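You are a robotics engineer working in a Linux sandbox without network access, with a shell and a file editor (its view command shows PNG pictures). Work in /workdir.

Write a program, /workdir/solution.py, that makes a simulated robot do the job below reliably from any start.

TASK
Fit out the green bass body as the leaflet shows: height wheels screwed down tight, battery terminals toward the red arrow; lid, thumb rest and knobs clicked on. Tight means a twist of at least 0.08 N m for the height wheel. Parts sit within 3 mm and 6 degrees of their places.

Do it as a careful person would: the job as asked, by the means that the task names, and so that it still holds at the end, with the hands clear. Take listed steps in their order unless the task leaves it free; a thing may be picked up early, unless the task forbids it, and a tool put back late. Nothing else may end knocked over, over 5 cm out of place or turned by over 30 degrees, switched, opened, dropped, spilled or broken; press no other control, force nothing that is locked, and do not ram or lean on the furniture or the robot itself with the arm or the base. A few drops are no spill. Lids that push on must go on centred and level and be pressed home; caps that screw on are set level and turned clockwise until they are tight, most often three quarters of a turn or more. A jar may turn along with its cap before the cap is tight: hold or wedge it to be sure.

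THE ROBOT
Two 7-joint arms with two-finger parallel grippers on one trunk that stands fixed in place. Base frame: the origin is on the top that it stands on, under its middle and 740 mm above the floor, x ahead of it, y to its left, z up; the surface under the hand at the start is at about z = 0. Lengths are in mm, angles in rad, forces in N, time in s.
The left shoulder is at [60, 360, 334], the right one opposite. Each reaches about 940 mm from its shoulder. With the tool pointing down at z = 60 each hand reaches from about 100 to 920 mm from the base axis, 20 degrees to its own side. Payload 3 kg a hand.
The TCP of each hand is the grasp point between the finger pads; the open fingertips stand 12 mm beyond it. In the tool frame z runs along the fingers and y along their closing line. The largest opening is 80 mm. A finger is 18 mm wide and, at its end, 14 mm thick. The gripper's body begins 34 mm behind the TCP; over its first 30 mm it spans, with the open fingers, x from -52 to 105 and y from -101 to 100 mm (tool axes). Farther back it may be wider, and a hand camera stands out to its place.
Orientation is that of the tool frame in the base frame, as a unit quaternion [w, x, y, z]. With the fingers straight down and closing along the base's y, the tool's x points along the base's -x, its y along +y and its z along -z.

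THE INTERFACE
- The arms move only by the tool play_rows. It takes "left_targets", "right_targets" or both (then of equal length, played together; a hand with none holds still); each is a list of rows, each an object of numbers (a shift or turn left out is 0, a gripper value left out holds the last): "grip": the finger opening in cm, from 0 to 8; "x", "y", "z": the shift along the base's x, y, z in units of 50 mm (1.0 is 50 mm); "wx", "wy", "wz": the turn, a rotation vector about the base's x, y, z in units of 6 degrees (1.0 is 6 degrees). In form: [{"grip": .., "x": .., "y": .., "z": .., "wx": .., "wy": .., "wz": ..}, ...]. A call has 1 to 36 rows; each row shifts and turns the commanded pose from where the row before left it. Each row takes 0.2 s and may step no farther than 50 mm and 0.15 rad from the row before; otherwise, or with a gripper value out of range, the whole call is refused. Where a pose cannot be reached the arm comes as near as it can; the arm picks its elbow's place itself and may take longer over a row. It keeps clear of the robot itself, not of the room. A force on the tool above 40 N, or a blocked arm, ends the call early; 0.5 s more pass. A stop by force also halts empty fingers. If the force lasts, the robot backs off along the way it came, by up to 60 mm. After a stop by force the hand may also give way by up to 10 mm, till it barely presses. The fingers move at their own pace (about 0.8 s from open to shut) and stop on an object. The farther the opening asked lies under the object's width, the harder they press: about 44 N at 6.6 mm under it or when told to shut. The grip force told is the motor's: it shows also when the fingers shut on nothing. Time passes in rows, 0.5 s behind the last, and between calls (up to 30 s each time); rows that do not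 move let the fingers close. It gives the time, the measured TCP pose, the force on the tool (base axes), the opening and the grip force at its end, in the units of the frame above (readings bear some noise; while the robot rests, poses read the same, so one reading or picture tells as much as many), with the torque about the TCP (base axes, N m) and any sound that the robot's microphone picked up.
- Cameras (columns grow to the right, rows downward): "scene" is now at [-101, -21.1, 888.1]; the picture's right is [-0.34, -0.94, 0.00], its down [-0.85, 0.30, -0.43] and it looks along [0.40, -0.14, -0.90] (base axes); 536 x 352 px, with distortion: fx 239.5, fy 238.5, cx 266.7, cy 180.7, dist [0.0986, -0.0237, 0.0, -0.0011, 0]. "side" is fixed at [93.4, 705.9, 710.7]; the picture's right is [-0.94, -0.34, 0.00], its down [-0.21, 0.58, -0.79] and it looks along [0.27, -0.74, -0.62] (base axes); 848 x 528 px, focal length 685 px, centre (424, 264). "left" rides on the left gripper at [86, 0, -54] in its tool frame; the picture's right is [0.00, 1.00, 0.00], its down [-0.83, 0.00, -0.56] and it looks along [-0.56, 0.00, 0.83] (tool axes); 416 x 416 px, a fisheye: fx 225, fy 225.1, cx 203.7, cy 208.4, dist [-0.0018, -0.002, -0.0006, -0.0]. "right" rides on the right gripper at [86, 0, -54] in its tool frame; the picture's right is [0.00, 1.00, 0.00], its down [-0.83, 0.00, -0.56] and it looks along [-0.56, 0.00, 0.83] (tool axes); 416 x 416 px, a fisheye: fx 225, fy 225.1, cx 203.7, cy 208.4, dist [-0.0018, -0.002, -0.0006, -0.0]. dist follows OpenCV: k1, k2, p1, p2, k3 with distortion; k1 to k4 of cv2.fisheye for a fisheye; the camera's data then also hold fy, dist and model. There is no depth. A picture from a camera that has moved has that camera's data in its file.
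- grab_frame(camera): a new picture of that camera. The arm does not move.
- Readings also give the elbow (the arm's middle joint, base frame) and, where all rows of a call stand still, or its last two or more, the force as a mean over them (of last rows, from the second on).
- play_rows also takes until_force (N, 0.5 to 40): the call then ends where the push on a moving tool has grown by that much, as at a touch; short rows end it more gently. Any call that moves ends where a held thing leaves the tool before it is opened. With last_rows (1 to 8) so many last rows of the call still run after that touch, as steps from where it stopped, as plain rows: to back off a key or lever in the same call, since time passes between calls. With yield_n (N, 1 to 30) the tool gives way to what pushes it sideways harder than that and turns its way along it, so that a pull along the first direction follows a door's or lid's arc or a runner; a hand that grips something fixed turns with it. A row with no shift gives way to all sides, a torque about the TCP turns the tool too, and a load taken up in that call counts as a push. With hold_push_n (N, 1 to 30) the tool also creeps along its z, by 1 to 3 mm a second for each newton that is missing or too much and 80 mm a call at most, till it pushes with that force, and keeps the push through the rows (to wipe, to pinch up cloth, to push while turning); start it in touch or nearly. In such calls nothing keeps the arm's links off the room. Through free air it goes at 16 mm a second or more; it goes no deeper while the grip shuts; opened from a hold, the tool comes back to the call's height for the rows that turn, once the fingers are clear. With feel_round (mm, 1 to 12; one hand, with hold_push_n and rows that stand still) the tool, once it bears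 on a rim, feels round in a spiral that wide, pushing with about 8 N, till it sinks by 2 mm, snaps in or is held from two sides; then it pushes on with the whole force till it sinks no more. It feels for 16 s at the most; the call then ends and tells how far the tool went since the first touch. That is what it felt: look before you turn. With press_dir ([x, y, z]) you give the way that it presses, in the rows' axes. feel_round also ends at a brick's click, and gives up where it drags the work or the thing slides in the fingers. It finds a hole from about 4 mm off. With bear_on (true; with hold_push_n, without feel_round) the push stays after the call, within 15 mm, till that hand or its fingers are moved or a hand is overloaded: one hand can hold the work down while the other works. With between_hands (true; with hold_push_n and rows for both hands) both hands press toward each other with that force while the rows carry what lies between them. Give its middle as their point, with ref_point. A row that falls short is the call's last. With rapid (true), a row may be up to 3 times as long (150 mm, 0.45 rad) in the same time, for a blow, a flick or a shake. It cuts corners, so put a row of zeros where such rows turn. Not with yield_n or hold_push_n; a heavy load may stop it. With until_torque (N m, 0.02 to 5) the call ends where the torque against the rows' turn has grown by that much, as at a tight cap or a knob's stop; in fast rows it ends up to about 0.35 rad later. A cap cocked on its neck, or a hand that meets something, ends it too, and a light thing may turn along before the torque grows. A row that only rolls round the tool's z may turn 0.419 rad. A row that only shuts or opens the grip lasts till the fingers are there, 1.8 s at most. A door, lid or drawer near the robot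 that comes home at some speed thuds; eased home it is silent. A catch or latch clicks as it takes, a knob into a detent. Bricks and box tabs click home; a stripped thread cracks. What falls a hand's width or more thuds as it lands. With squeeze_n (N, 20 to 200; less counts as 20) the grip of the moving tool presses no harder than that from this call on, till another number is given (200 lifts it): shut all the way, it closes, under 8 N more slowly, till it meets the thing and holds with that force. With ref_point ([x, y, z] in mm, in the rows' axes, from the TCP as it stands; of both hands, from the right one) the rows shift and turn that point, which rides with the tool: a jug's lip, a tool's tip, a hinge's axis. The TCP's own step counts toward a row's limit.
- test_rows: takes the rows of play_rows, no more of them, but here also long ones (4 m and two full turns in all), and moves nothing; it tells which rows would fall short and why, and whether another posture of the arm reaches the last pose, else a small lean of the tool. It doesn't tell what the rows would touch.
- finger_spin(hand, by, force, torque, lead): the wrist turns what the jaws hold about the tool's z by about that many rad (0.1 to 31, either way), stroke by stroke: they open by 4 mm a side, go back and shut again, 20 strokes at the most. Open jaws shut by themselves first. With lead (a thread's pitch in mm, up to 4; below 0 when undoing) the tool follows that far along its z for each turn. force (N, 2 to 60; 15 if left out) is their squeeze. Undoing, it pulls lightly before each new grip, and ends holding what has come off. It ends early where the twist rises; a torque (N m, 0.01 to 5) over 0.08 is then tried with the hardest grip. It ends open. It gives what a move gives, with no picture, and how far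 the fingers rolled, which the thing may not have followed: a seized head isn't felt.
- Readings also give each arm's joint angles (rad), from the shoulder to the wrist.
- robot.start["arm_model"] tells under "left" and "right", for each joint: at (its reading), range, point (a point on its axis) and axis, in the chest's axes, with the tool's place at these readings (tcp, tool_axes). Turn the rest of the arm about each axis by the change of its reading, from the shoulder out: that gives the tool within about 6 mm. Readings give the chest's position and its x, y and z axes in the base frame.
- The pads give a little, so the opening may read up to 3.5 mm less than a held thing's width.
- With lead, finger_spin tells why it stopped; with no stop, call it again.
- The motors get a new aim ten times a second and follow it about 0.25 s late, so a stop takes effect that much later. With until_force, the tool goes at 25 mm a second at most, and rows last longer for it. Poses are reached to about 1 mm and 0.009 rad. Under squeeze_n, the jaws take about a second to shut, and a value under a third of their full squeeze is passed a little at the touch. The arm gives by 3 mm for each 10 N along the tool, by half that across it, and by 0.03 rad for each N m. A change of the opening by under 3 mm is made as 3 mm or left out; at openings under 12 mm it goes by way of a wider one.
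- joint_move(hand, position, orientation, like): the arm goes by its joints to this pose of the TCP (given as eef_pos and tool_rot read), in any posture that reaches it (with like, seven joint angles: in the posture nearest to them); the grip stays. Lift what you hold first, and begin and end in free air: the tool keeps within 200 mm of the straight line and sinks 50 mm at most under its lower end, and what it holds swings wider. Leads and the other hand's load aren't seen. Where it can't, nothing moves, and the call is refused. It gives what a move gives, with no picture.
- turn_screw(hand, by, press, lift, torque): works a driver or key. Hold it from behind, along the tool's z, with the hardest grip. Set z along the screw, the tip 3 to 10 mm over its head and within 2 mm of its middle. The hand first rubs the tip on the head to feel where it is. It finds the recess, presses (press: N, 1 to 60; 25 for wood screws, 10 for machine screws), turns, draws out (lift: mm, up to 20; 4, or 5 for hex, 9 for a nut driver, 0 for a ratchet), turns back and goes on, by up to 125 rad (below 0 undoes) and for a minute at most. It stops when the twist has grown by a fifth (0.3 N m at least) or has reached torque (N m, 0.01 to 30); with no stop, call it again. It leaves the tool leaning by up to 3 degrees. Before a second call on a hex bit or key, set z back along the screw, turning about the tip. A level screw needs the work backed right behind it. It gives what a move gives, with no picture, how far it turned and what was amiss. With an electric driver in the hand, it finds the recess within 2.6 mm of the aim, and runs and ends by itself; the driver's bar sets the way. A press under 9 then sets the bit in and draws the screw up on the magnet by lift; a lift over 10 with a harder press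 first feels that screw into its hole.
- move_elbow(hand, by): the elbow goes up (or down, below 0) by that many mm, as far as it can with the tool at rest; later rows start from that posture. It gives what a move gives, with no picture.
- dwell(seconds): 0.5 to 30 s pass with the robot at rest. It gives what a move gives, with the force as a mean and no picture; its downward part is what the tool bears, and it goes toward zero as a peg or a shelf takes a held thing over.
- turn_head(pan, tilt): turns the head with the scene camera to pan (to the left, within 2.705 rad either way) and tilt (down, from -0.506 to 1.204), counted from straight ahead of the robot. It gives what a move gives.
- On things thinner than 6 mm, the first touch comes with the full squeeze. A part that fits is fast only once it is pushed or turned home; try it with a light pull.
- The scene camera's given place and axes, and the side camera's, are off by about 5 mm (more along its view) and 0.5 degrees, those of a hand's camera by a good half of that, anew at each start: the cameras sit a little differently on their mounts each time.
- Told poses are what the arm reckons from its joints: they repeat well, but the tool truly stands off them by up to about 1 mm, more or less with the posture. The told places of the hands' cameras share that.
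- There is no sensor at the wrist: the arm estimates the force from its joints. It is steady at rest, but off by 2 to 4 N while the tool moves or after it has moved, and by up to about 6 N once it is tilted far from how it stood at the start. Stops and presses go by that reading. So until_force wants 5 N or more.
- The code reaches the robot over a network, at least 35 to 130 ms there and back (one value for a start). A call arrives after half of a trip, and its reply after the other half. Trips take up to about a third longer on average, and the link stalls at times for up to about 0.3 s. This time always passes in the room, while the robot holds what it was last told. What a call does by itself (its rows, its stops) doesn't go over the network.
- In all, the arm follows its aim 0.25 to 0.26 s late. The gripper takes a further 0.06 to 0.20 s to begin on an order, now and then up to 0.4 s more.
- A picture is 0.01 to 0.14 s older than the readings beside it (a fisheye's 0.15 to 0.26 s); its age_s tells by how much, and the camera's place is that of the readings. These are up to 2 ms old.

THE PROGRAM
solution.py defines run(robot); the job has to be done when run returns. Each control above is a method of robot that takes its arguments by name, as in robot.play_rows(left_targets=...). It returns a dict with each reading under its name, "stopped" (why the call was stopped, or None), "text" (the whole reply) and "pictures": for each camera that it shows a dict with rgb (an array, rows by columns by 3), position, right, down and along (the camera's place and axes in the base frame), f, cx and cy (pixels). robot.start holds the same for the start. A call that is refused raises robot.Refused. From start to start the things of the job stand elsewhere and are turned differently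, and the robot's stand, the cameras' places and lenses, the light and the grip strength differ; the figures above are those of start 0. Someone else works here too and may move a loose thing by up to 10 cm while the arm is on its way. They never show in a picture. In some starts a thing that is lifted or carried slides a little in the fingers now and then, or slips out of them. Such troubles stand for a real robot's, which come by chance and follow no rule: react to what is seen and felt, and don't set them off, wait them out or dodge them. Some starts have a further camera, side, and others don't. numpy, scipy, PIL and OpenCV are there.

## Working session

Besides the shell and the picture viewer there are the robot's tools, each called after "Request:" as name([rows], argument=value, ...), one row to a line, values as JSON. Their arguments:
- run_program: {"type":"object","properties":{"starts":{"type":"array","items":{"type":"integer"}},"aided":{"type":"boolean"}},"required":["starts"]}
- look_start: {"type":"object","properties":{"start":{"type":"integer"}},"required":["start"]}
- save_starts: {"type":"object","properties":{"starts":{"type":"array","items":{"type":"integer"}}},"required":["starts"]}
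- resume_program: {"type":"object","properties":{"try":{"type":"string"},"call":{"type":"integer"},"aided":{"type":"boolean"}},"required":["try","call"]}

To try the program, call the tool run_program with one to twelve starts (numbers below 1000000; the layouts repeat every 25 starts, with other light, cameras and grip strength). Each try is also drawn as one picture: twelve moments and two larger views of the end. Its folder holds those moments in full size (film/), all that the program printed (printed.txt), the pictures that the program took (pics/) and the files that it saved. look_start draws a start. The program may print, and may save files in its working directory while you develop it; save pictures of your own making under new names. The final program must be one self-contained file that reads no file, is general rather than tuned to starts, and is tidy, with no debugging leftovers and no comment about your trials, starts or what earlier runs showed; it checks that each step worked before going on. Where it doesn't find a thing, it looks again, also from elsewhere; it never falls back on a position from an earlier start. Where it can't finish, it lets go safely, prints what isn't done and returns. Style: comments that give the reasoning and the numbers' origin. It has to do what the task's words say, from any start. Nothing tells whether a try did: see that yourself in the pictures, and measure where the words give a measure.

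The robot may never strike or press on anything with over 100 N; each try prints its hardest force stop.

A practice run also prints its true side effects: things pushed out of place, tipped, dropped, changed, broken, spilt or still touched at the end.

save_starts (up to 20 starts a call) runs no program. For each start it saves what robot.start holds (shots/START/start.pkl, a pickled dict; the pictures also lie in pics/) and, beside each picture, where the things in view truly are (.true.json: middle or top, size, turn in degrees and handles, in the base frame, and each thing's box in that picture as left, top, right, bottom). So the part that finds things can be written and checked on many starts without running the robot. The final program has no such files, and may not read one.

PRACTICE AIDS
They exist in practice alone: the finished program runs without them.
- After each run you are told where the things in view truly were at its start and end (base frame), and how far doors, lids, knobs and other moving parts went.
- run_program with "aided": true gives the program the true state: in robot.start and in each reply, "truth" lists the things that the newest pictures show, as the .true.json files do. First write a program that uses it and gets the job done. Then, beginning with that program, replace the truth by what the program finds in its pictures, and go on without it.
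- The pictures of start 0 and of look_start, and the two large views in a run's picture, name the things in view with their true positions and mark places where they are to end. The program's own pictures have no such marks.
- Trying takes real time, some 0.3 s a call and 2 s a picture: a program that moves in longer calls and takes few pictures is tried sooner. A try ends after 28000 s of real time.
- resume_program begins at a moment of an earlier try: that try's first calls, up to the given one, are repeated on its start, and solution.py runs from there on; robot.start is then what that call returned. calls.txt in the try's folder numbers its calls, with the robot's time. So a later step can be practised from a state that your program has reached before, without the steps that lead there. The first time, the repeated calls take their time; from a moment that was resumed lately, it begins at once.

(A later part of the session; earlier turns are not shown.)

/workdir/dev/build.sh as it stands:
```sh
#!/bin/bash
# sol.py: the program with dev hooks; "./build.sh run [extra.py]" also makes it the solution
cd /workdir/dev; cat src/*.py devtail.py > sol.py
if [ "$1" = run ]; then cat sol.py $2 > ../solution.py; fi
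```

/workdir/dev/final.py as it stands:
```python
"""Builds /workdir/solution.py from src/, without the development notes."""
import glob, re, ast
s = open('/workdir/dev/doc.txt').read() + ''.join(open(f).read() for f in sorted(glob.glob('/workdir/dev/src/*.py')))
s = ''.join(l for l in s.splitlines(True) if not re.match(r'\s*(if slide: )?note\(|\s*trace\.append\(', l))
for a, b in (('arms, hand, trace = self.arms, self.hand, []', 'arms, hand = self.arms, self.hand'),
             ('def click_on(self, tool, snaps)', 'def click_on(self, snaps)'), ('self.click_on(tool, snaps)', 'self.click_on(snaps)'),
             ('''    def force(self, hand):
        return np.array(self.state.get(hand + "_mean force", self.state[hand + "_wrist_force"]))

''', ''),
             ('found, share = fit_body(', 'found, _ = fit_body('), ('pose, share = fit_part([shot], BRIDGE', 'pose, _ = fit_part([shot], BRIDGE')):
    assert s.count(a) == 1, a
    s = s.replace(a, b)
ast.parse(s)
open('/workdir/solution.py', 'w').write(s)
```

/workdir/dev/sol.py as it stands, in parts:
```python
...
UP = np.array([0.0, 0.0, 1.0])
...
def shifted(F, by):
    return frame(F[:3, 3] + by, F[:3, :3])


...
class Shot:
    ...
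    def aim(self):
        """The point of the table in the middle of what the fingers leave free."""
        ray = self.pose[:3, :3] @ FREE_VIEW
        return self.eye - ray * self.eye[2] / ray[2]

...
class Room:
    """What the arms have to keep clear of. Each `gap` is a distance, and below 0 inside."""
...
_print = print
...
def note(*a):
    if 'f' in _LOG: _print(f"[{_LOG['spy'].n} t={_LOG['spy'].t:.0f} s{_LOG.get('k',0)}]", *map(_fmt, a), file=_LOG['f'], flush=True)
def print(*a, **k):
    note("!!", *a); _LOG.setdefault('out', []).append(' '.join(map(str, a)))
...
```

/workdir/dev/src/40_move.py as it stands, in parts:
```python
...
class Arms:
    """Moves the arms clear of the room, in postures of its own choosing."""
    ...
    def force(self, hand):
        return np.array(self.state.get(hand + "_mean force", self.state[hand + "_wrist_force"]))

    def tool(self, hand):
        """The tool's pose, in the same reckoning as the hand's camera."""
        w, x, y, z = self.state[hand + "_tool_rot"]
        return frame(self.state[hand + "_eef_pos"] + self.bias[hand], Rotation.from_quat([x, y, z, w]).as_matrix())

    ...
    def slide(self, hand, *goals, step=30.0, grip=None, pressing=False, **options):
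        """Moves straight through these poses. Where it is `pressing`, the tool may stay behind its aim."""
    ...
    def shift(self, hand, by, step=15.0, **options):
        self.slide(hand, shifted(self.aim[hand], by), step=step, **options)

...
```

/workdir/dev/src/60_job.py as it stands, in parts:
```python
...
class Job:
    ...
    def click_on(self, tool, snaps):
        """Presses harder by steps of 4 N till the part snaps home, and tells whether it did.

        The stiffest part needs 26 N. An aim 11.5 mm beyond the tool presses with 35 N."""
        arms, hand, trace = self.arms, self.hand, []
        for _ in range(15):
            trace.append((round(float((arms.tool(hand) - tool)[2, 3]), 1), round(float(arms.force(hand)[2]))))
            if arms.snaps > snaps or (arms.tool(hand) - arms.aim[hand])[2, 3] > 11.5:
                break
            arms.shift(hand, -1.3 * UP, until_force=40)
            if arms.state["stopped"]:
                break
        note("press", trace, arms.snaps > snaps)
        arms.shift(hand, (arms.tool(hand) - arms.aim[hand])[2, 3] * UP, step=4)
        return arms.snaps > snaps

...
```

```bash
cd /workdir; grep -h -A12 "== .. thumb rest" runs/0[12]*/notes.txt 2>/dev/null | grep -E "press" | tail -25 | cut -c1-200; cd dev; cat > /tmp/x342.py <<'E'

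def _experiment(robot):
    room=Room(); arms=Arms(robot,room); hand='left'
    def show(tag,pic=True):
        T=arms.tool(hand); c=None
        if pic:
            r=robot.grab_frame(camera='left'); c=[(t['centre'],t['tilt']) for t in r.get('truth') or [] if 'thumb' in t['name']]
        _print(tag,c,'| tool',T[:3,3],'lag',round((T-arms.aim[hand])[2,3],1),'F',arms.force(hand),'snaps',arms.snaps,[l for l in arms.state['text'].split('\n') if l.startswith('heard')],(arms.state.get('stopped') or '')[:60])
    arms.shift(hand,6*UP,step=2)
    S=shifted(arms.aim[hand],np.array([0.6,0,0]))
    arms.slide(hand,S,step=2)
    arms.shift(hand,-8*UP,step=1.2,until_force=7); show('down')
    arms.shift(hand,0*UP,hold_push_n=8,feel_round=3); show('felt'); _print(arms.state['text'][:400])
    arms.shift(hand,(58.9-arms.aim[hand][2,3])*UP,step=1.2,until_force=7); show('down')
    for k in range(13):
        arms.shift(hand,-1.3*UP,until_force=40); show(f'press {k}',k%3==0)
        if arms.snaps or arms.state['stopped']: break
    show('end')
E
./build.sh run /tmp/x342.py; sed -n 235,333p src/40_move.py
```

```text
[652 t=1180 s105] press [(1.5, 2), (1.5, 3), (1.4, 6), (1.3, 12), (1.3, 15), (1.2, 18), (1.2, 20), (0.2, 24)] True
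[493 t=880 s84] press [(1.3, 3), (1.2, 5), (1.1, 10), (1.1, 13), (1.1, 16), (1.0, 19), (0.9, 25), (0.1, 25)] True
[535 t=926 s87] press [(1.6, -1), (1.5, 0), (1.4, 6), (1.3, 10), (1.3, 12), (1.3, 16), (1.2, 18), (1.1, 23), (-0.0, 23)] True
[559 t=988 s88] press [(2.2, 0), (2.0, 2), (1.9, 5), (1.8, 11), (1.8, 14), (1.7, 17), (1.7, 20), (0.8, 23)] True
[594 t=968 s95] press [(1.4, 3), (1.3, 8), (1.3, 11), (1.2, 14), (1.2, 16), (1.1, 20), (1.1, 23), (0.2, 25)] True
[543 t=993 s90] press [(1.2, 6), (1.2, 8), (1.2, 11), (1.1, 17), (1.1, 19), (1.0, 21), (0.9, 23), (0.1, 27)] True
[499 t=859 s89] press [(1.4, 2), (1.4, 4), (1.3, 8), (1.2, 14), (1.1, 17), (1.1, 20), (1.0, 22), (0.2, 27)] True
[564 t=972 s100] press [(1.9, 1), (1.8, 2), (1.7, 6), (1.7, 10), (1.6, 13), (1.6, 15), (1.6, 18), (0.6, 19)] True
[532 t=923 s88] press [(1.5, 2), (1.4, 4), (1.3, 11), (1.2, 14), (1.2, 16), (1.1, 19), (1.1, 22), (0.3, 28)] True
[619 t=1084 s93] press [(2.2, 3), (2.1, 4), (2.1, 7), (2.0, 13), (2.0, 16), (1.9, 19), (1.9, 21), (0.8, 24)] True
[750 t=1226 s125] press [(1.6, 2), (1.5, 4), (1.4, 7), (1.3, 13), (1.3, 16), (1.3, 19), (1.2, 22), (0.2, 24)] True
[804 t=1671 s145] press [(1.6, 7), (1.5, 10), (1.5, 15), (1.4, 17), (1.4, 20), (1.4, 22), (0.2, 24)] True
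[546 t=966 s88] press [(1.7, 2), (1.6, 5), (1.5, 8), (1.4, 14), (1.4, 16), (1.4, 19), (1.3, 22), (0.7, 26)] True
[640 t=1097 s96] press [(2.3, 3), (2.2, 5), (2.1, 11), (2.0, 13), (2.0, 16), (1.9, 19), (1.9, 22), (1.8, 27), (0.6, 27)] True
[611 t=1032 s103] press [(1.6, 2), (1.5, 4), (1.4, 7), (1.3, 13), (1.2, 16), (1.2, 19), (1.1, 22), (-0.1, 24)] True
[616 t=1042 s94] press [(1.6, 0), (1.5, 3), (1.4, 6), (1.3, 12), (1.3, 15), (1.2, 18), (1.2, 21), (0.3, 26)] True
[578 t=1032 s88] press [(1.4, 5), (1.3, 7), (1.3, 11), (1.2, 12), (1.2, 18), (1.1, 20), (1.1, 23), (0.1, 23)] True
[553 t=1027 s87] press [(1.7, 2), (1.6, 4), (1.6, 7), (1.5, 12), (1.5, 15), (1.5, 17), (1.4, 22), (1.4, 24), (0.2, 25)] True
[518 t=898 s84] press [(1.3, 2), (1.2, 5), (1.1, 8), (1.1, 14), (1.0, 18), (1.0, 21), (0.9, 23), (0.3, 27)] True
[446 t=846 s79] press [(1.6, 4), (1.6, 7), (1.5, 13), (1.5, 16), (1.4, 18), (1.4, 21), (0.6, 25)] True
[552 t=955 s87] press [(1.4, 0), (1.3, 2), (1.3, 4), (1.2, 10), (1.2, 12), (1.1, 15), (1.1, 17), (1.0, 22), (0.0, 23)] True
[545 t=935 s85] press [(1.2, 4), (1.1, 8), (1.1, 12), (1.0, 18), (0.9, 20), (-0.1, 22)] True
[605 t=1027 s88] press [(2.4, -1), (2.3, 2), (2.2, 5), (2.1, 11), (2.0, 15), (2.0, 17), (2.0, 20), (0.7, 20)] True
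[901 t=1432 s151] press [(1.5, 1), (1.4, 4), (1.3, 6), (1.3, 12), (1.2, 15), (1.2, 18), (1.1, 20), (0.6, 23)] True
[938 t=1546 s152] press [(1.2, 0), (1.2, 4), (1.1, 7), (1.1, 12), (1.0, 16), (1.0, 18), (0.9, 21), (0.1, 25)] True
    def travel(self, hand, tool, joints):
        """Goes to a tool pose through free air, and arrives in the given posture."""
        refused = []
        chain = self.route(hand, joints)
        while chain:
            start, end = self.joints(hand), chain.pop(0)
            self.trail[hand] = self.trail[hand][-7:] + [start]
            # The sway of a hop goes with the square of its length.
            count = max(np.abs(end - start)[:6].max() / HOP,
                        0 if self.load[hand] is None else np.sqrt(sway(hand, start, end) / SWAY))
            try:
                for like in np.linspace(start, end, int(count) + 2)[1:-1]:
                    self.hop(hand, arm_shape(hand, like)[0][0], like)
                self.hop(hand, arm_shape(hand, end)[0][0] if chain else tool, end)
            except NoWay:
                refused.append((self.joints(hand), end))
                if len(refused) > 3:
                    raise
                chain = self.route(hand, joints, refused)

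    def check(self, hand, reply, touch_expected=False):
        """Raises the trouble, if any, that a move's reply tells of."""
        if self.load[hand] is not None and not self.holds(hand):
            raise Trouble(f"the {self.load[hand].kind.name} slipped out of the {hand} hand")
        if reply["stopped"] and not touch_expected:
            raise Trouble(f"the {hand} arm was stopped: {reply['stopped']}")

    def holds(self, hand):
        """Whether the jaws are still as far apart as when they took their load."""
        return abs(self.opening(hand) - self.held_at[hand]) < 2.5 and "left the" not in (self.state["stopped"] or "")

    def reach(self, hand, tools):
        """Travels to tools[0], in a posture that leads on through the others."""
        cost, joints = self.posture(hand, tools, self.joints(hand))
        if not np.isfinite(cost):
            raise NoWay(f"the {hand} arm has no posture for that place")
        self.travel(hand, tools[0], joints)

    def park(self, hand):
        """Takes an arm out of the other's way and out of the head's view."""
        if np.abs(self.joints(hand) - PARKED[hand])[:6].max() > 0.1:
            joints = np.r_[PARKED[hand][:6], np.clip(self.joints(hand)[6], -2.6, 1.0)]
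            self.travel(hand, arm_shape(hand, joints)[0][0], joints)

    def rows(self, hand, goals, step, grip=None):
        """Rows for straight moves through these poses, none longer than `step` mm or 0.12 rad."""
        rows, jaws = [], {} if grip is None else {"grip": float(np.clip(grip, 0, 80)) / 10}
        for start, goal in zip([self.aim[hand], *goals], goals):
            shift = goal[:3, 3] - start[:3, 3]
            twist = Rotation.from_matrix(goal[:3, :3] @ start[:3, :3].T).as_rotvec()
            count = int(max(1, np.ceil(length(shift) / step), np.ceil(length(twist) / 0.12)))
            # The robot rounds each row to 0.1 mm. Rounding the stations instead keeps that from adding up.
            for part in np.diff(np.round(np.outer(np.arange(count + 1) / count, shift), 1), axis=0):
                values = np.r_[part / 50, twist / np.radians(6) / count].tolist()
                rows.append(dict(zip(("x", "y", "z", "wx", "wy", "wz"), values), **jaws))
        return rows

    def slide(self, hand, *goals, step=30.0, grip=None, pressing=False, **options):
        """Moves straight through these poses. Where it is `pressing`, the tool may stay behind its aim."""
        start, rows = self.aim[hand], self.rows(hand, goals, step, grip)
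        for first in range(0, len(rows), 36):
            reply = self.call("play_rows", **{hand + "_targets": rows[first:first + 36]}, **options)
            if reply["stopped"]:
                break
        short = (self.tool(hand) - goals[-1])[:3, 3]
        if "row's line" in (reply["stopped"] or ""):
            way = unit((goals[-1] - start)[:3, 3])
            self.aim[hand] = shifted(goals[-1], way * dot(short, way))
        elif reply["stopped"] or length(short) > 4 and not (pressing or options):
            note("RESYNC", short)
            self.aim[hand] = self.tool(hand)
        else:
            self.aim[hand] = goals[-1]
        self.check(hand, reply, touch_expected=pressing or bool(options))

    def shift(self, hand, by, step=15.0, **options):
        self.slide(hand, shifted(self.aim[hand], by), step=step, **options)

    def grip(self, hand, opening, **options):
        """Moves the jaws. Where a fingertip bears on something, that may stop them; the arm has then given way."""
        rows = [{"grip": float(np.clip(opening, 0, 80)) / 10}]
        for _ in range(2):
            if not self.call("play_rows", **{hand + "_targets": rows}, **options)["stopped"]:
                return
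            self.aim[hand] = self.tool(hand)

    def can_follow(self, hand, tools):
        """Whether the robot itself expects to get through these poses, one after the other."""
        rows = self.rows(hand, tools, 20)[:36]
        return "would fall short" not in self.robot.test_rows(**{hand + "_targets": rows})["text"]

    def can_reach(self, hand, tool):
        """Whether the robot knows of any posture at this pose that keeps clear of its own body."""
        return "no clear posture" not in self.robot.test_rows(**{hand + "_targets": self.rows(hand, [tool], 1000)})["text"]

    def links(self, hand, joints):
        """Spheres over all of the robot that may come into this hand's picture."""
        centres, radii = arm_spheres(OTHER[hand], self.joints(OTHER[hand]))
        return np.vstack([centres, arm_shape(hand, joints)[1][0, :-3]]), np.r_[radii, ARM_RADII[:-3]]
```

Request:
resume_program(try="032_start342", call=576, aided=true)

```text
start 342: the program ran to its end; ended at 1036 s after 24 calls; force stops 0; side effects: bd body is still touched; bd rest is still touched; picture: runs/034_start342/film.png
truly, at the start (base frame, mm): pickup pad middle [299.0, -317.0, 6.0], turned -74.0 degrees; soapbar pickup middle [318.0, -494.0, 10.0], turned 65.0 degrees; pickup pad middle [380.0, -401.0, 6.0], turned -99.0 degrees; soapbar pickup middle [485.0, -414.0, 10.0], turned 166.0 degrees; bridge bar middle [210.0, 261.0, 6.0], turned 124.0 degrees; saddle middle [410.0, 411.0, 8.0], turned 45.0 degrees; saddle middle [345.0, 356.0, 8.0], turned -49.0 degrees; saddle middle [332.0, 276.0, 8.0], turned -170.0 degrees; saddle middle [598.0, 233.0, 8.0], turned 112.0 degrees; tailpiece middle [393.0, 304.0, 7.0], turned 15.0 degrees; nine-volt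 battery middle [264.0, -390.0, 9.0], turned -25.0 degrees; height wheel middle [204.0, 345.0, 4.0], turned 87.0 degrees; height wheel middle [503.0, 281.0, 4.0], turned -158.0 degrees; battery lid middle [171.0, -420.0, 7.0], turned 121.0 degrees; wooden thumb rest middle [281.0, 436.0, 8.0], turned -71.0 degrees; black knurled knob middle [554.0, 299.0, 9.0], turned 102.0 degrees
truly, at the end (base frame, mm): soapbar pickup middle [374.0, -75.0, 47.0], turned 90.0 degrees; soapbar pickup middle [374.0, 27.0, 47.0], turned -90.0 degrees; bridge bar middle [374.0, 98.0, 59.0], turned 90.0 degrees; saddle middle [345.0, 97.0, 67.0], turned -90.0 degrees; saddle middle [384.0, 98.0, 67.0], turned 90.0 degrees; saddle middle [364.0, 98.0, 67.0], turned 90.0 degrees; saddle middle [402.0, 98.0, 67.0], turned 90.0 degrees; tailpiece middle [393.0, 304.0, 7.0], turned 15.0 degrees; nine-volt battery middle [264.0, -390.0, 9.0], turned -25.0 degrees; height wheel middle [420.0, 97.0, 49.0], turned 172.0 degrees; battery lid middle [171.0, -420.0, 7.0], turned 121.0 degrees; wooden thumb rest middle [453.0, -25.0, 53.0], turned 90.0 degrees; black knurled knob middle [554.0, 299.0, 9.0], turned 102.0 degrees; black knurled knob middle [556.0, 249.0, 9.0], turned -177.0 degrees; silver knurled knob middle [621.0, -350.0, 9.0], turned 13.0 degrees; silver knurled knob middle [713.0, -380.0, 9.0], turned 21.0 degrees
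down [([454.0, -24.0, 60.0], 0)] | tool [454.7 -23.3  66.5] lag 0.0 F [-1.4 -0.4  0.4] snaps 0 [] stopped in row 4 (left hand): the force on the tool changed 
felt [([453.0, -24.0, 54.0], 0)] | tool [453.5 -23.5  60.4] lag 0.0 F [-2.35 -0.95  5.12] snaps 0 [] stopped in row 1 (left hand): it sank and bears again, or is
time_s: 1025.6
left_eef_pos: [453.5, -23.5, 60.4]
left_tool_rot: [0.004, 0.705, 0.709, -0.002]
left_wrist_force: [-2.6, -1.6, 0.6]
left_mean force: [-2.35, -0.95, 5.12]
left_wrist_torque: [0.18, -0.34, -0.07]
left_gripper_width: 14.3
left_grasp_force: 31.2
left_joint angles: [0.562, 0.487, 0.192, 2.211, -0.195, 0.45, -0.658]
left_elbow: [237.0, 230.0, 575.1]
right_eef_pos: [389.5, -359.5, 340.0]
r
down [([453.0, -24.0, 54.0], 0)] | tool [453.7 -23.7  60.3] lag 1.4 F [-3.1 -0.6  4.8] snaps 0 [] 
press 0 [([453.0, -25.0, 54.0], 0)] | tool [453.7 -23.8  60.2] lag 2.6 F [-4.2  0.1  7.2] snaps 0 [] 
press 1 None | tool [453.7 -23.9  60.2] lag 3.9 F [-4.9  1.1  9.8] snaps 0 [] 
press 2 None | tool [453.7 -23.9  60.2] lag 5.2 F [-5.9  2.  12.3] snaps 0 [] 
press 3 [([453.0, -25.0, 54.0], 0)] | tool [453.7 -23.9  60.1] lag 6.4 F [-7.2  3.4 16.9] snaps 0 [] 
press 4 None | tool [453.7 -23.9  60.1] lag 7.7 F [-8.1  4.4 19.3] snaps 0 [] 
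press 5 None | tool [453.7 -24.   60. ] lag 8.9 F [-9.2  5.3 22. ] snaps 0 [] 
press 6 [([453.0, -25.0, 54.0], 0)] | tool [453.7 -24.   59.9] lag 10.1 F [-10.1   6.   24.1] snaps 0 [] 
press 7 None | tool [453.6 -24.2  59.5] lag 11.0 F [-10.4   6.4  25.6] snaps 0 [] 
press 8 None | tool [453.4 -24.5  57.8] lag 10.6 F [-9.4  1.5 25.4] snaps 0 [] 
press 9 [([453.0, -25.0, 53.0], 0)] | tool [453.4 -24.6  57.8] lag 11.9 F [-11.9   4.7  28.4] snaps 0 [] 
press 10 None | tool [453.4 -24.6  57.7] lag 13.1 F [-11.8   5.   30.5] snaps 1 ['heard: snap'] 
end [([453.0, -25.0, 53.0], 0)] | tool [453.4 -24.6  57.7] lag 13.1 F [-11.8   5.   30.5] snaps 1 ['heard: snap'] 
done None troubles 0 sim 1035.7 real 70 []
```

```bash
cd /workdir/dev; cat > /tmp/x342.py <<'E'

def _experiment(robot):
    room=Room(); arms=Arms(robot,room); hand='left'
    def show(tag,pic=True):
        T=arms.tool(hand); c=None
        if pic:
            r=robot.grab_frame(camera='left'); c=[(t['centre'],t['tilt']) for t in r.get('truth') or [] if 'thumb' in t['name']]
        _print(tag,c,'| tool',T[:3,3],'lag',(T-arms.aim[hand])[:3,3],'F',arms.force(hand),'snaps',arms.snaps,(arms.state.get('stopped') or '')[:60])
    arms.shift(hand,6*UP,step=2)
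    S=shifted(arms.aim[hand],np.array([0.6,0,0]))
    arms.slide(hand,S,step=2)
    arms.shift(hand,-8*UP,step=1.2,until_force=7)
    arms.shift(hand,0*UP,hold_push_n=8,feel_round=3)
    arms.shift(hand,(58.9-arms.aim[hand][2,3])*UP,step=1.2,until_force=7); show('down',False)
    before=arms.force(hand)
    for k in range(13):
        aside=(arms.force(hand)-before)*[1,1,0]
        arms.shift(hand,0.1*aside-1.3*UP,until_force=40); show(f'press {k}',False)
        if arms.snaps or arms.state['stopped']: break
    show('end')
E
./build.sh run /tmp/x342.py
```

```text
(no output)
```

Request:
resume_program(try="032_start342", call=576, aided=true)

```text
start 342: the program ran to its end; ended at 1033 s after 14 calls; force stops 0; side effects: bd rest is still touched; picture: runs/035_start342/film.png
truly, at the start (base frame, mm): pickup pad middle [299.0, -317.0, 6.0], turned -74.0 degrees; soapbar pickup middle [318.0, -494.0, 10.0], turned 65.0 degrees; pickup pad middle [380.0, -401.0, 6.0], turned -99.0 degrees; soapbar pickup middle [485.0, -414.0, 10.0], turned 166.0 degrees; bridge bar middle [210.0, 261.0, 6.0], turned 124.0 degrees; saddle middle [410.0, 411.0, 8.0], turned 45.0 degrees; saddle middle [345.0, 356.0, 8.0], turned -49.0 degrees; saddle middle [332.0, 276.0, 8.0], turned -170.0 degrees; saddle middle [598.0, 233.0, 8.0], turned 112.0 degrees; tailpiece middle [393.0, 304.0, 7.0], turned 15.0 degrees; nine-volt battery middle [264.0, -390.0, 9.0], turned -25.0 degrees; height wheel middle [204.0, 345.0, 4.0], turned 87.0 degrees; height wheel middle [503.0, 281.0, 4.0], turned -158.0 degrees; battery lid middle [171.0, -420.0, 7.0], turned 121.0 degrees; wooden thumb rest middle [281.0, 436.0, 8.0], turned -71.0 degrees; black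 knurled knob middle [554.0, 299.0, 9.0], turned 102.0 degrees
truly, at the end (base frame, mm): soapbar pickup middle [374.0, -75.0, 47.0], turned 90.0 degrees; soapbar pickup middle [374.0, 27.0, 47.0], turned -90.0 degrees; bridge bar middle [374.0, 98.0, 59.0], turned 90.0 degrees; saddle middle [345.0, 97.0, 67.0], turned -90.0 degrees; saddle middle [384.0, 98.0, 67.0], turned 90.0 degrees; saddle middle [364.0, 98.0, 67.0], turned 90.0 degrees; saddle middle [402.0, 98.0, 67.0], turned 90.0 degrees; tailpiece middle [393.0, 304.0, 7.0], turned 15.0 degrees; nine-volt battery middle [264.0, -390.0, 9.0], turned -25.0 degrees; height wheel middle [420.0, 97.0, 49.0], turned 172.0 degrees; battery lid middle [171.0, -420.0, 7.0], turned 121.0 degrees; wooden thumb rest middle [453.0, -25.0, 53.0], turned 90.0 degrees; black knurled knob middle [554.0, 299.0, 9.0], turned 102.0 degrees; black knurled knob middle [556.0, 249.0, 9.0], turned -177.0 degrees; silver knurled knob middle [621.0, -350.0, 9.0], turned 13.0 degrees; silver knurled knob middle [713.0, -380.0, 9.0], turned 21.0 degrees
down None | tool [453.4 -23.8  60.5] lag [ 0.1 -0.1  1.6] F [-3.5  0.1  5.8] snaps 0 
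press 0 None | tool [453.4 -23.9  60.4] lag [ 0.1 -0.2  2.8] F [-4.4  0.9  8.3] snaps 0 
press 1 None | tool [453.4 -24.   60.4] lag [ 0.19 -0.38  4.1 ] F [-5.1  1.8 10.9] snaps 0 
press 2 None | tool [453.4 -24.   60.4] lag [ 0.35 -0.55  5.4 ] F [-6.   2.6 13.2] snaps 0 
press 3 None | tool [453.4 -24.   60.3] lag [ 0.6 -0.8  6.6] F [-4.5  1.1 16.3] snaps 0 
press 4 None | tool [453.4 -24.   60.2] lag [ 0.7 -0.9  7.8] F [-5.4  2.  18.8] snaps 0 
press 5 None | tool [453.4 -24.   60.2] lag [ 0.89 -1.09  9.1 ] F [-6.1  2.8 21.2] snaps 0 
press 6 None | tool [453.4 -24.   60.1] lag [ 1.15 -1.36 10.3 ] F [-7.1  3.6 23.6] snaps 0 
press 7 None | tool [453.3 -23.6  59.3] lag [ 1.41 -1.31 10.8 ] F [-5.4  2.  24.8] snaps 1 
end [([453.0, -25.0, 53.0], 0)] | tool [453.3 -23.6  59.3] lag [ 1.41 -1.31 10.8 ] F [-5.4  2.  24.8] snaps 1 
done None troubles 0 sim 1032.7 real 45 []
```

```bash
cd /workdir/dev; python3 - <<'E'
p='src/60_job.py'; s=open(p).read()
old=s[s.index('        The stiffest part needs 26 N. An aim 11.5'):s.index('            if arms.state["stopped"]:\n                break\n        note("press"')]
new='''        The stiffest part needs 26 N. The force is read to about 4 N, and the robot stops at 40 N."""
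        arms, hand, trace = self.arms, self.hand, []
        before = arms.force(hand)
        for _ in range(16):
            trace.append((round(float((arms.tool(hand) - tool)[2, 3]), 1), *arms.force(hand).round().astype(int).tolist()))
            if arms.snaps > snaps or arms.force(hand)[2] > 32:
                break
            # A pressing arm also bends sideways, which binds the part on its pin. Its aim gives way to
            # that, by two thirds of the 0.15 mm that the arm gives for each newton.
            aside = (arms.force(hand) - before) * [1, 1, 0]
            arms.shift(hand, 0.1 * aside - 1.3 * UP, until_force=40)
'''
s=s.replace(old,new)
open(p,'w').write(s)
p='final.py'; s=open(p).read()
a=s.index("             ('''    def force(self"); b=s.index("             ('found, share")
open(p,'w').write(s[:a]+s[b:])
E
sed -n '/def click_on/,/def screw_down/p' src/60_job.py; grep -n "def force" -A3 src/40_move.py; grep -h "press \[" /workdir/runs/0[12]*/notes.txt | python3 -c "
import sys,ast,collections
L=[]
for l in sys.stdin:
    t=ast.literal_eval(l[l.index('press ')+6:l.rindex(']')+1]); ok='True' in l
    L.append((max([f for _,f in t[:-1]] or [0]),len(t),ok))
print(sorted(collections.Counter((f,ok) for f,n,ok in L).items()))"
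```

```text
    def click_on(self, tool, snaps):
        """Presses harder by steps of 4 N till the part snaps home, and tells whether it did.

        The stiffest part needs 26 N. The force is read to about 4 N, and the robot stops at 40 N."""
        arms, hand, trace = self.arms, self.hand, []
        before = arms.force(hand)
        for _ in range(16):
            trace.append((round(float((arms.tool(hand) - tool)[2, 3]), 1), *arms.force(hand).round().astype(int).tolist()))
            if arms.snaps > snaps or arms.force(hand)[2] > 32:
                break
            # A pressing arm also bends sideways, which binds the part on its pin. Its aim gives way to
            # that, by two thirds of the 0.15 mm that the arm gives for each newton.
            aside = (arms.force(hand) - before) * [1, 1, 0]
            arms.shift(hand, 0.1 * aside - 1.3 * UP, until_force=40)
            if arms.state["stopped"]:
                break
        note("press", trace, arms.snaps > snaps)
        arms.shift(hand, (arms.tool(hand) - arms.aim[hand])[2, 3] * UP, step=4)
        return arms.snaps > snaps

    def screw_down(self, goal):
60:    def force(self, hand):
61-        return np.array(self.state.get(hand + "_mean force", self.state[hand + "_wrist_force"]))
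62-
63-    def tool(self, hand):Traceback (most recent call last):
  File "<string>", line 5, in <module>
    t=ast.literal_eval(l[l.index('press ')+6:l.rindex(']')+1]); ok='True' in l
    node_or_string = parse(node_or_string.lstrip(" \t"), mode='eval')
    return compile(source, filename, mode, flags,
                   _feature_version=feature_version, optimize=optimize)
  File "<unknown>", line 1
    [(0.2, 0), (0.1, 1), (-0.6, 4), (-1.0, 7)] []
                                                ^
SyntaxError: invalid syntax
```

```bash
cd /workdir/dev; grep -h "press \[" /workdir/runs/02*/notes.txt /workdir/runs/01[5-9]*/notes.txt | python3 -c "
import sys,ast,collections,re
L=[]
for l in sys.stdin:
    t=[(float(a),int(b)) for a,b in re.findall(r'\((-?[\d.]+), (-?\d+)\)',l)]; ok='True' in l
    L.append((max([f for _,f in t[:-1]] or [0]),len(t),ok))
print(sorted(collections.Counter((f,ok) for f,n,ok in L).items())); print(max(n for f,n,ok in L))"; ./build.sh run
```

```text
[((0, True), 1), ((6, True), 2), ((8, True), 2), ((9, True), 7), ((10, True), 10), ((11, True), 5), ((12, True), 11), ((13, True), 5), ((14, True), 13), ((15, True), 7), ((16, True), 34), ((17, True), 22), ((18, True), 28), ((19, True), 13), ((20, True), 12), ((21, True), 6), ((22, False), 1), ((22, True), 11), ((23, False), 1), ((23, True), 6), ((24, True), 1), ((25, False), 1), ((25, True), 2), ((26, True), 1), ((27, False), 1), ((27, True), 1), ((28, False), 1)]
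14
```

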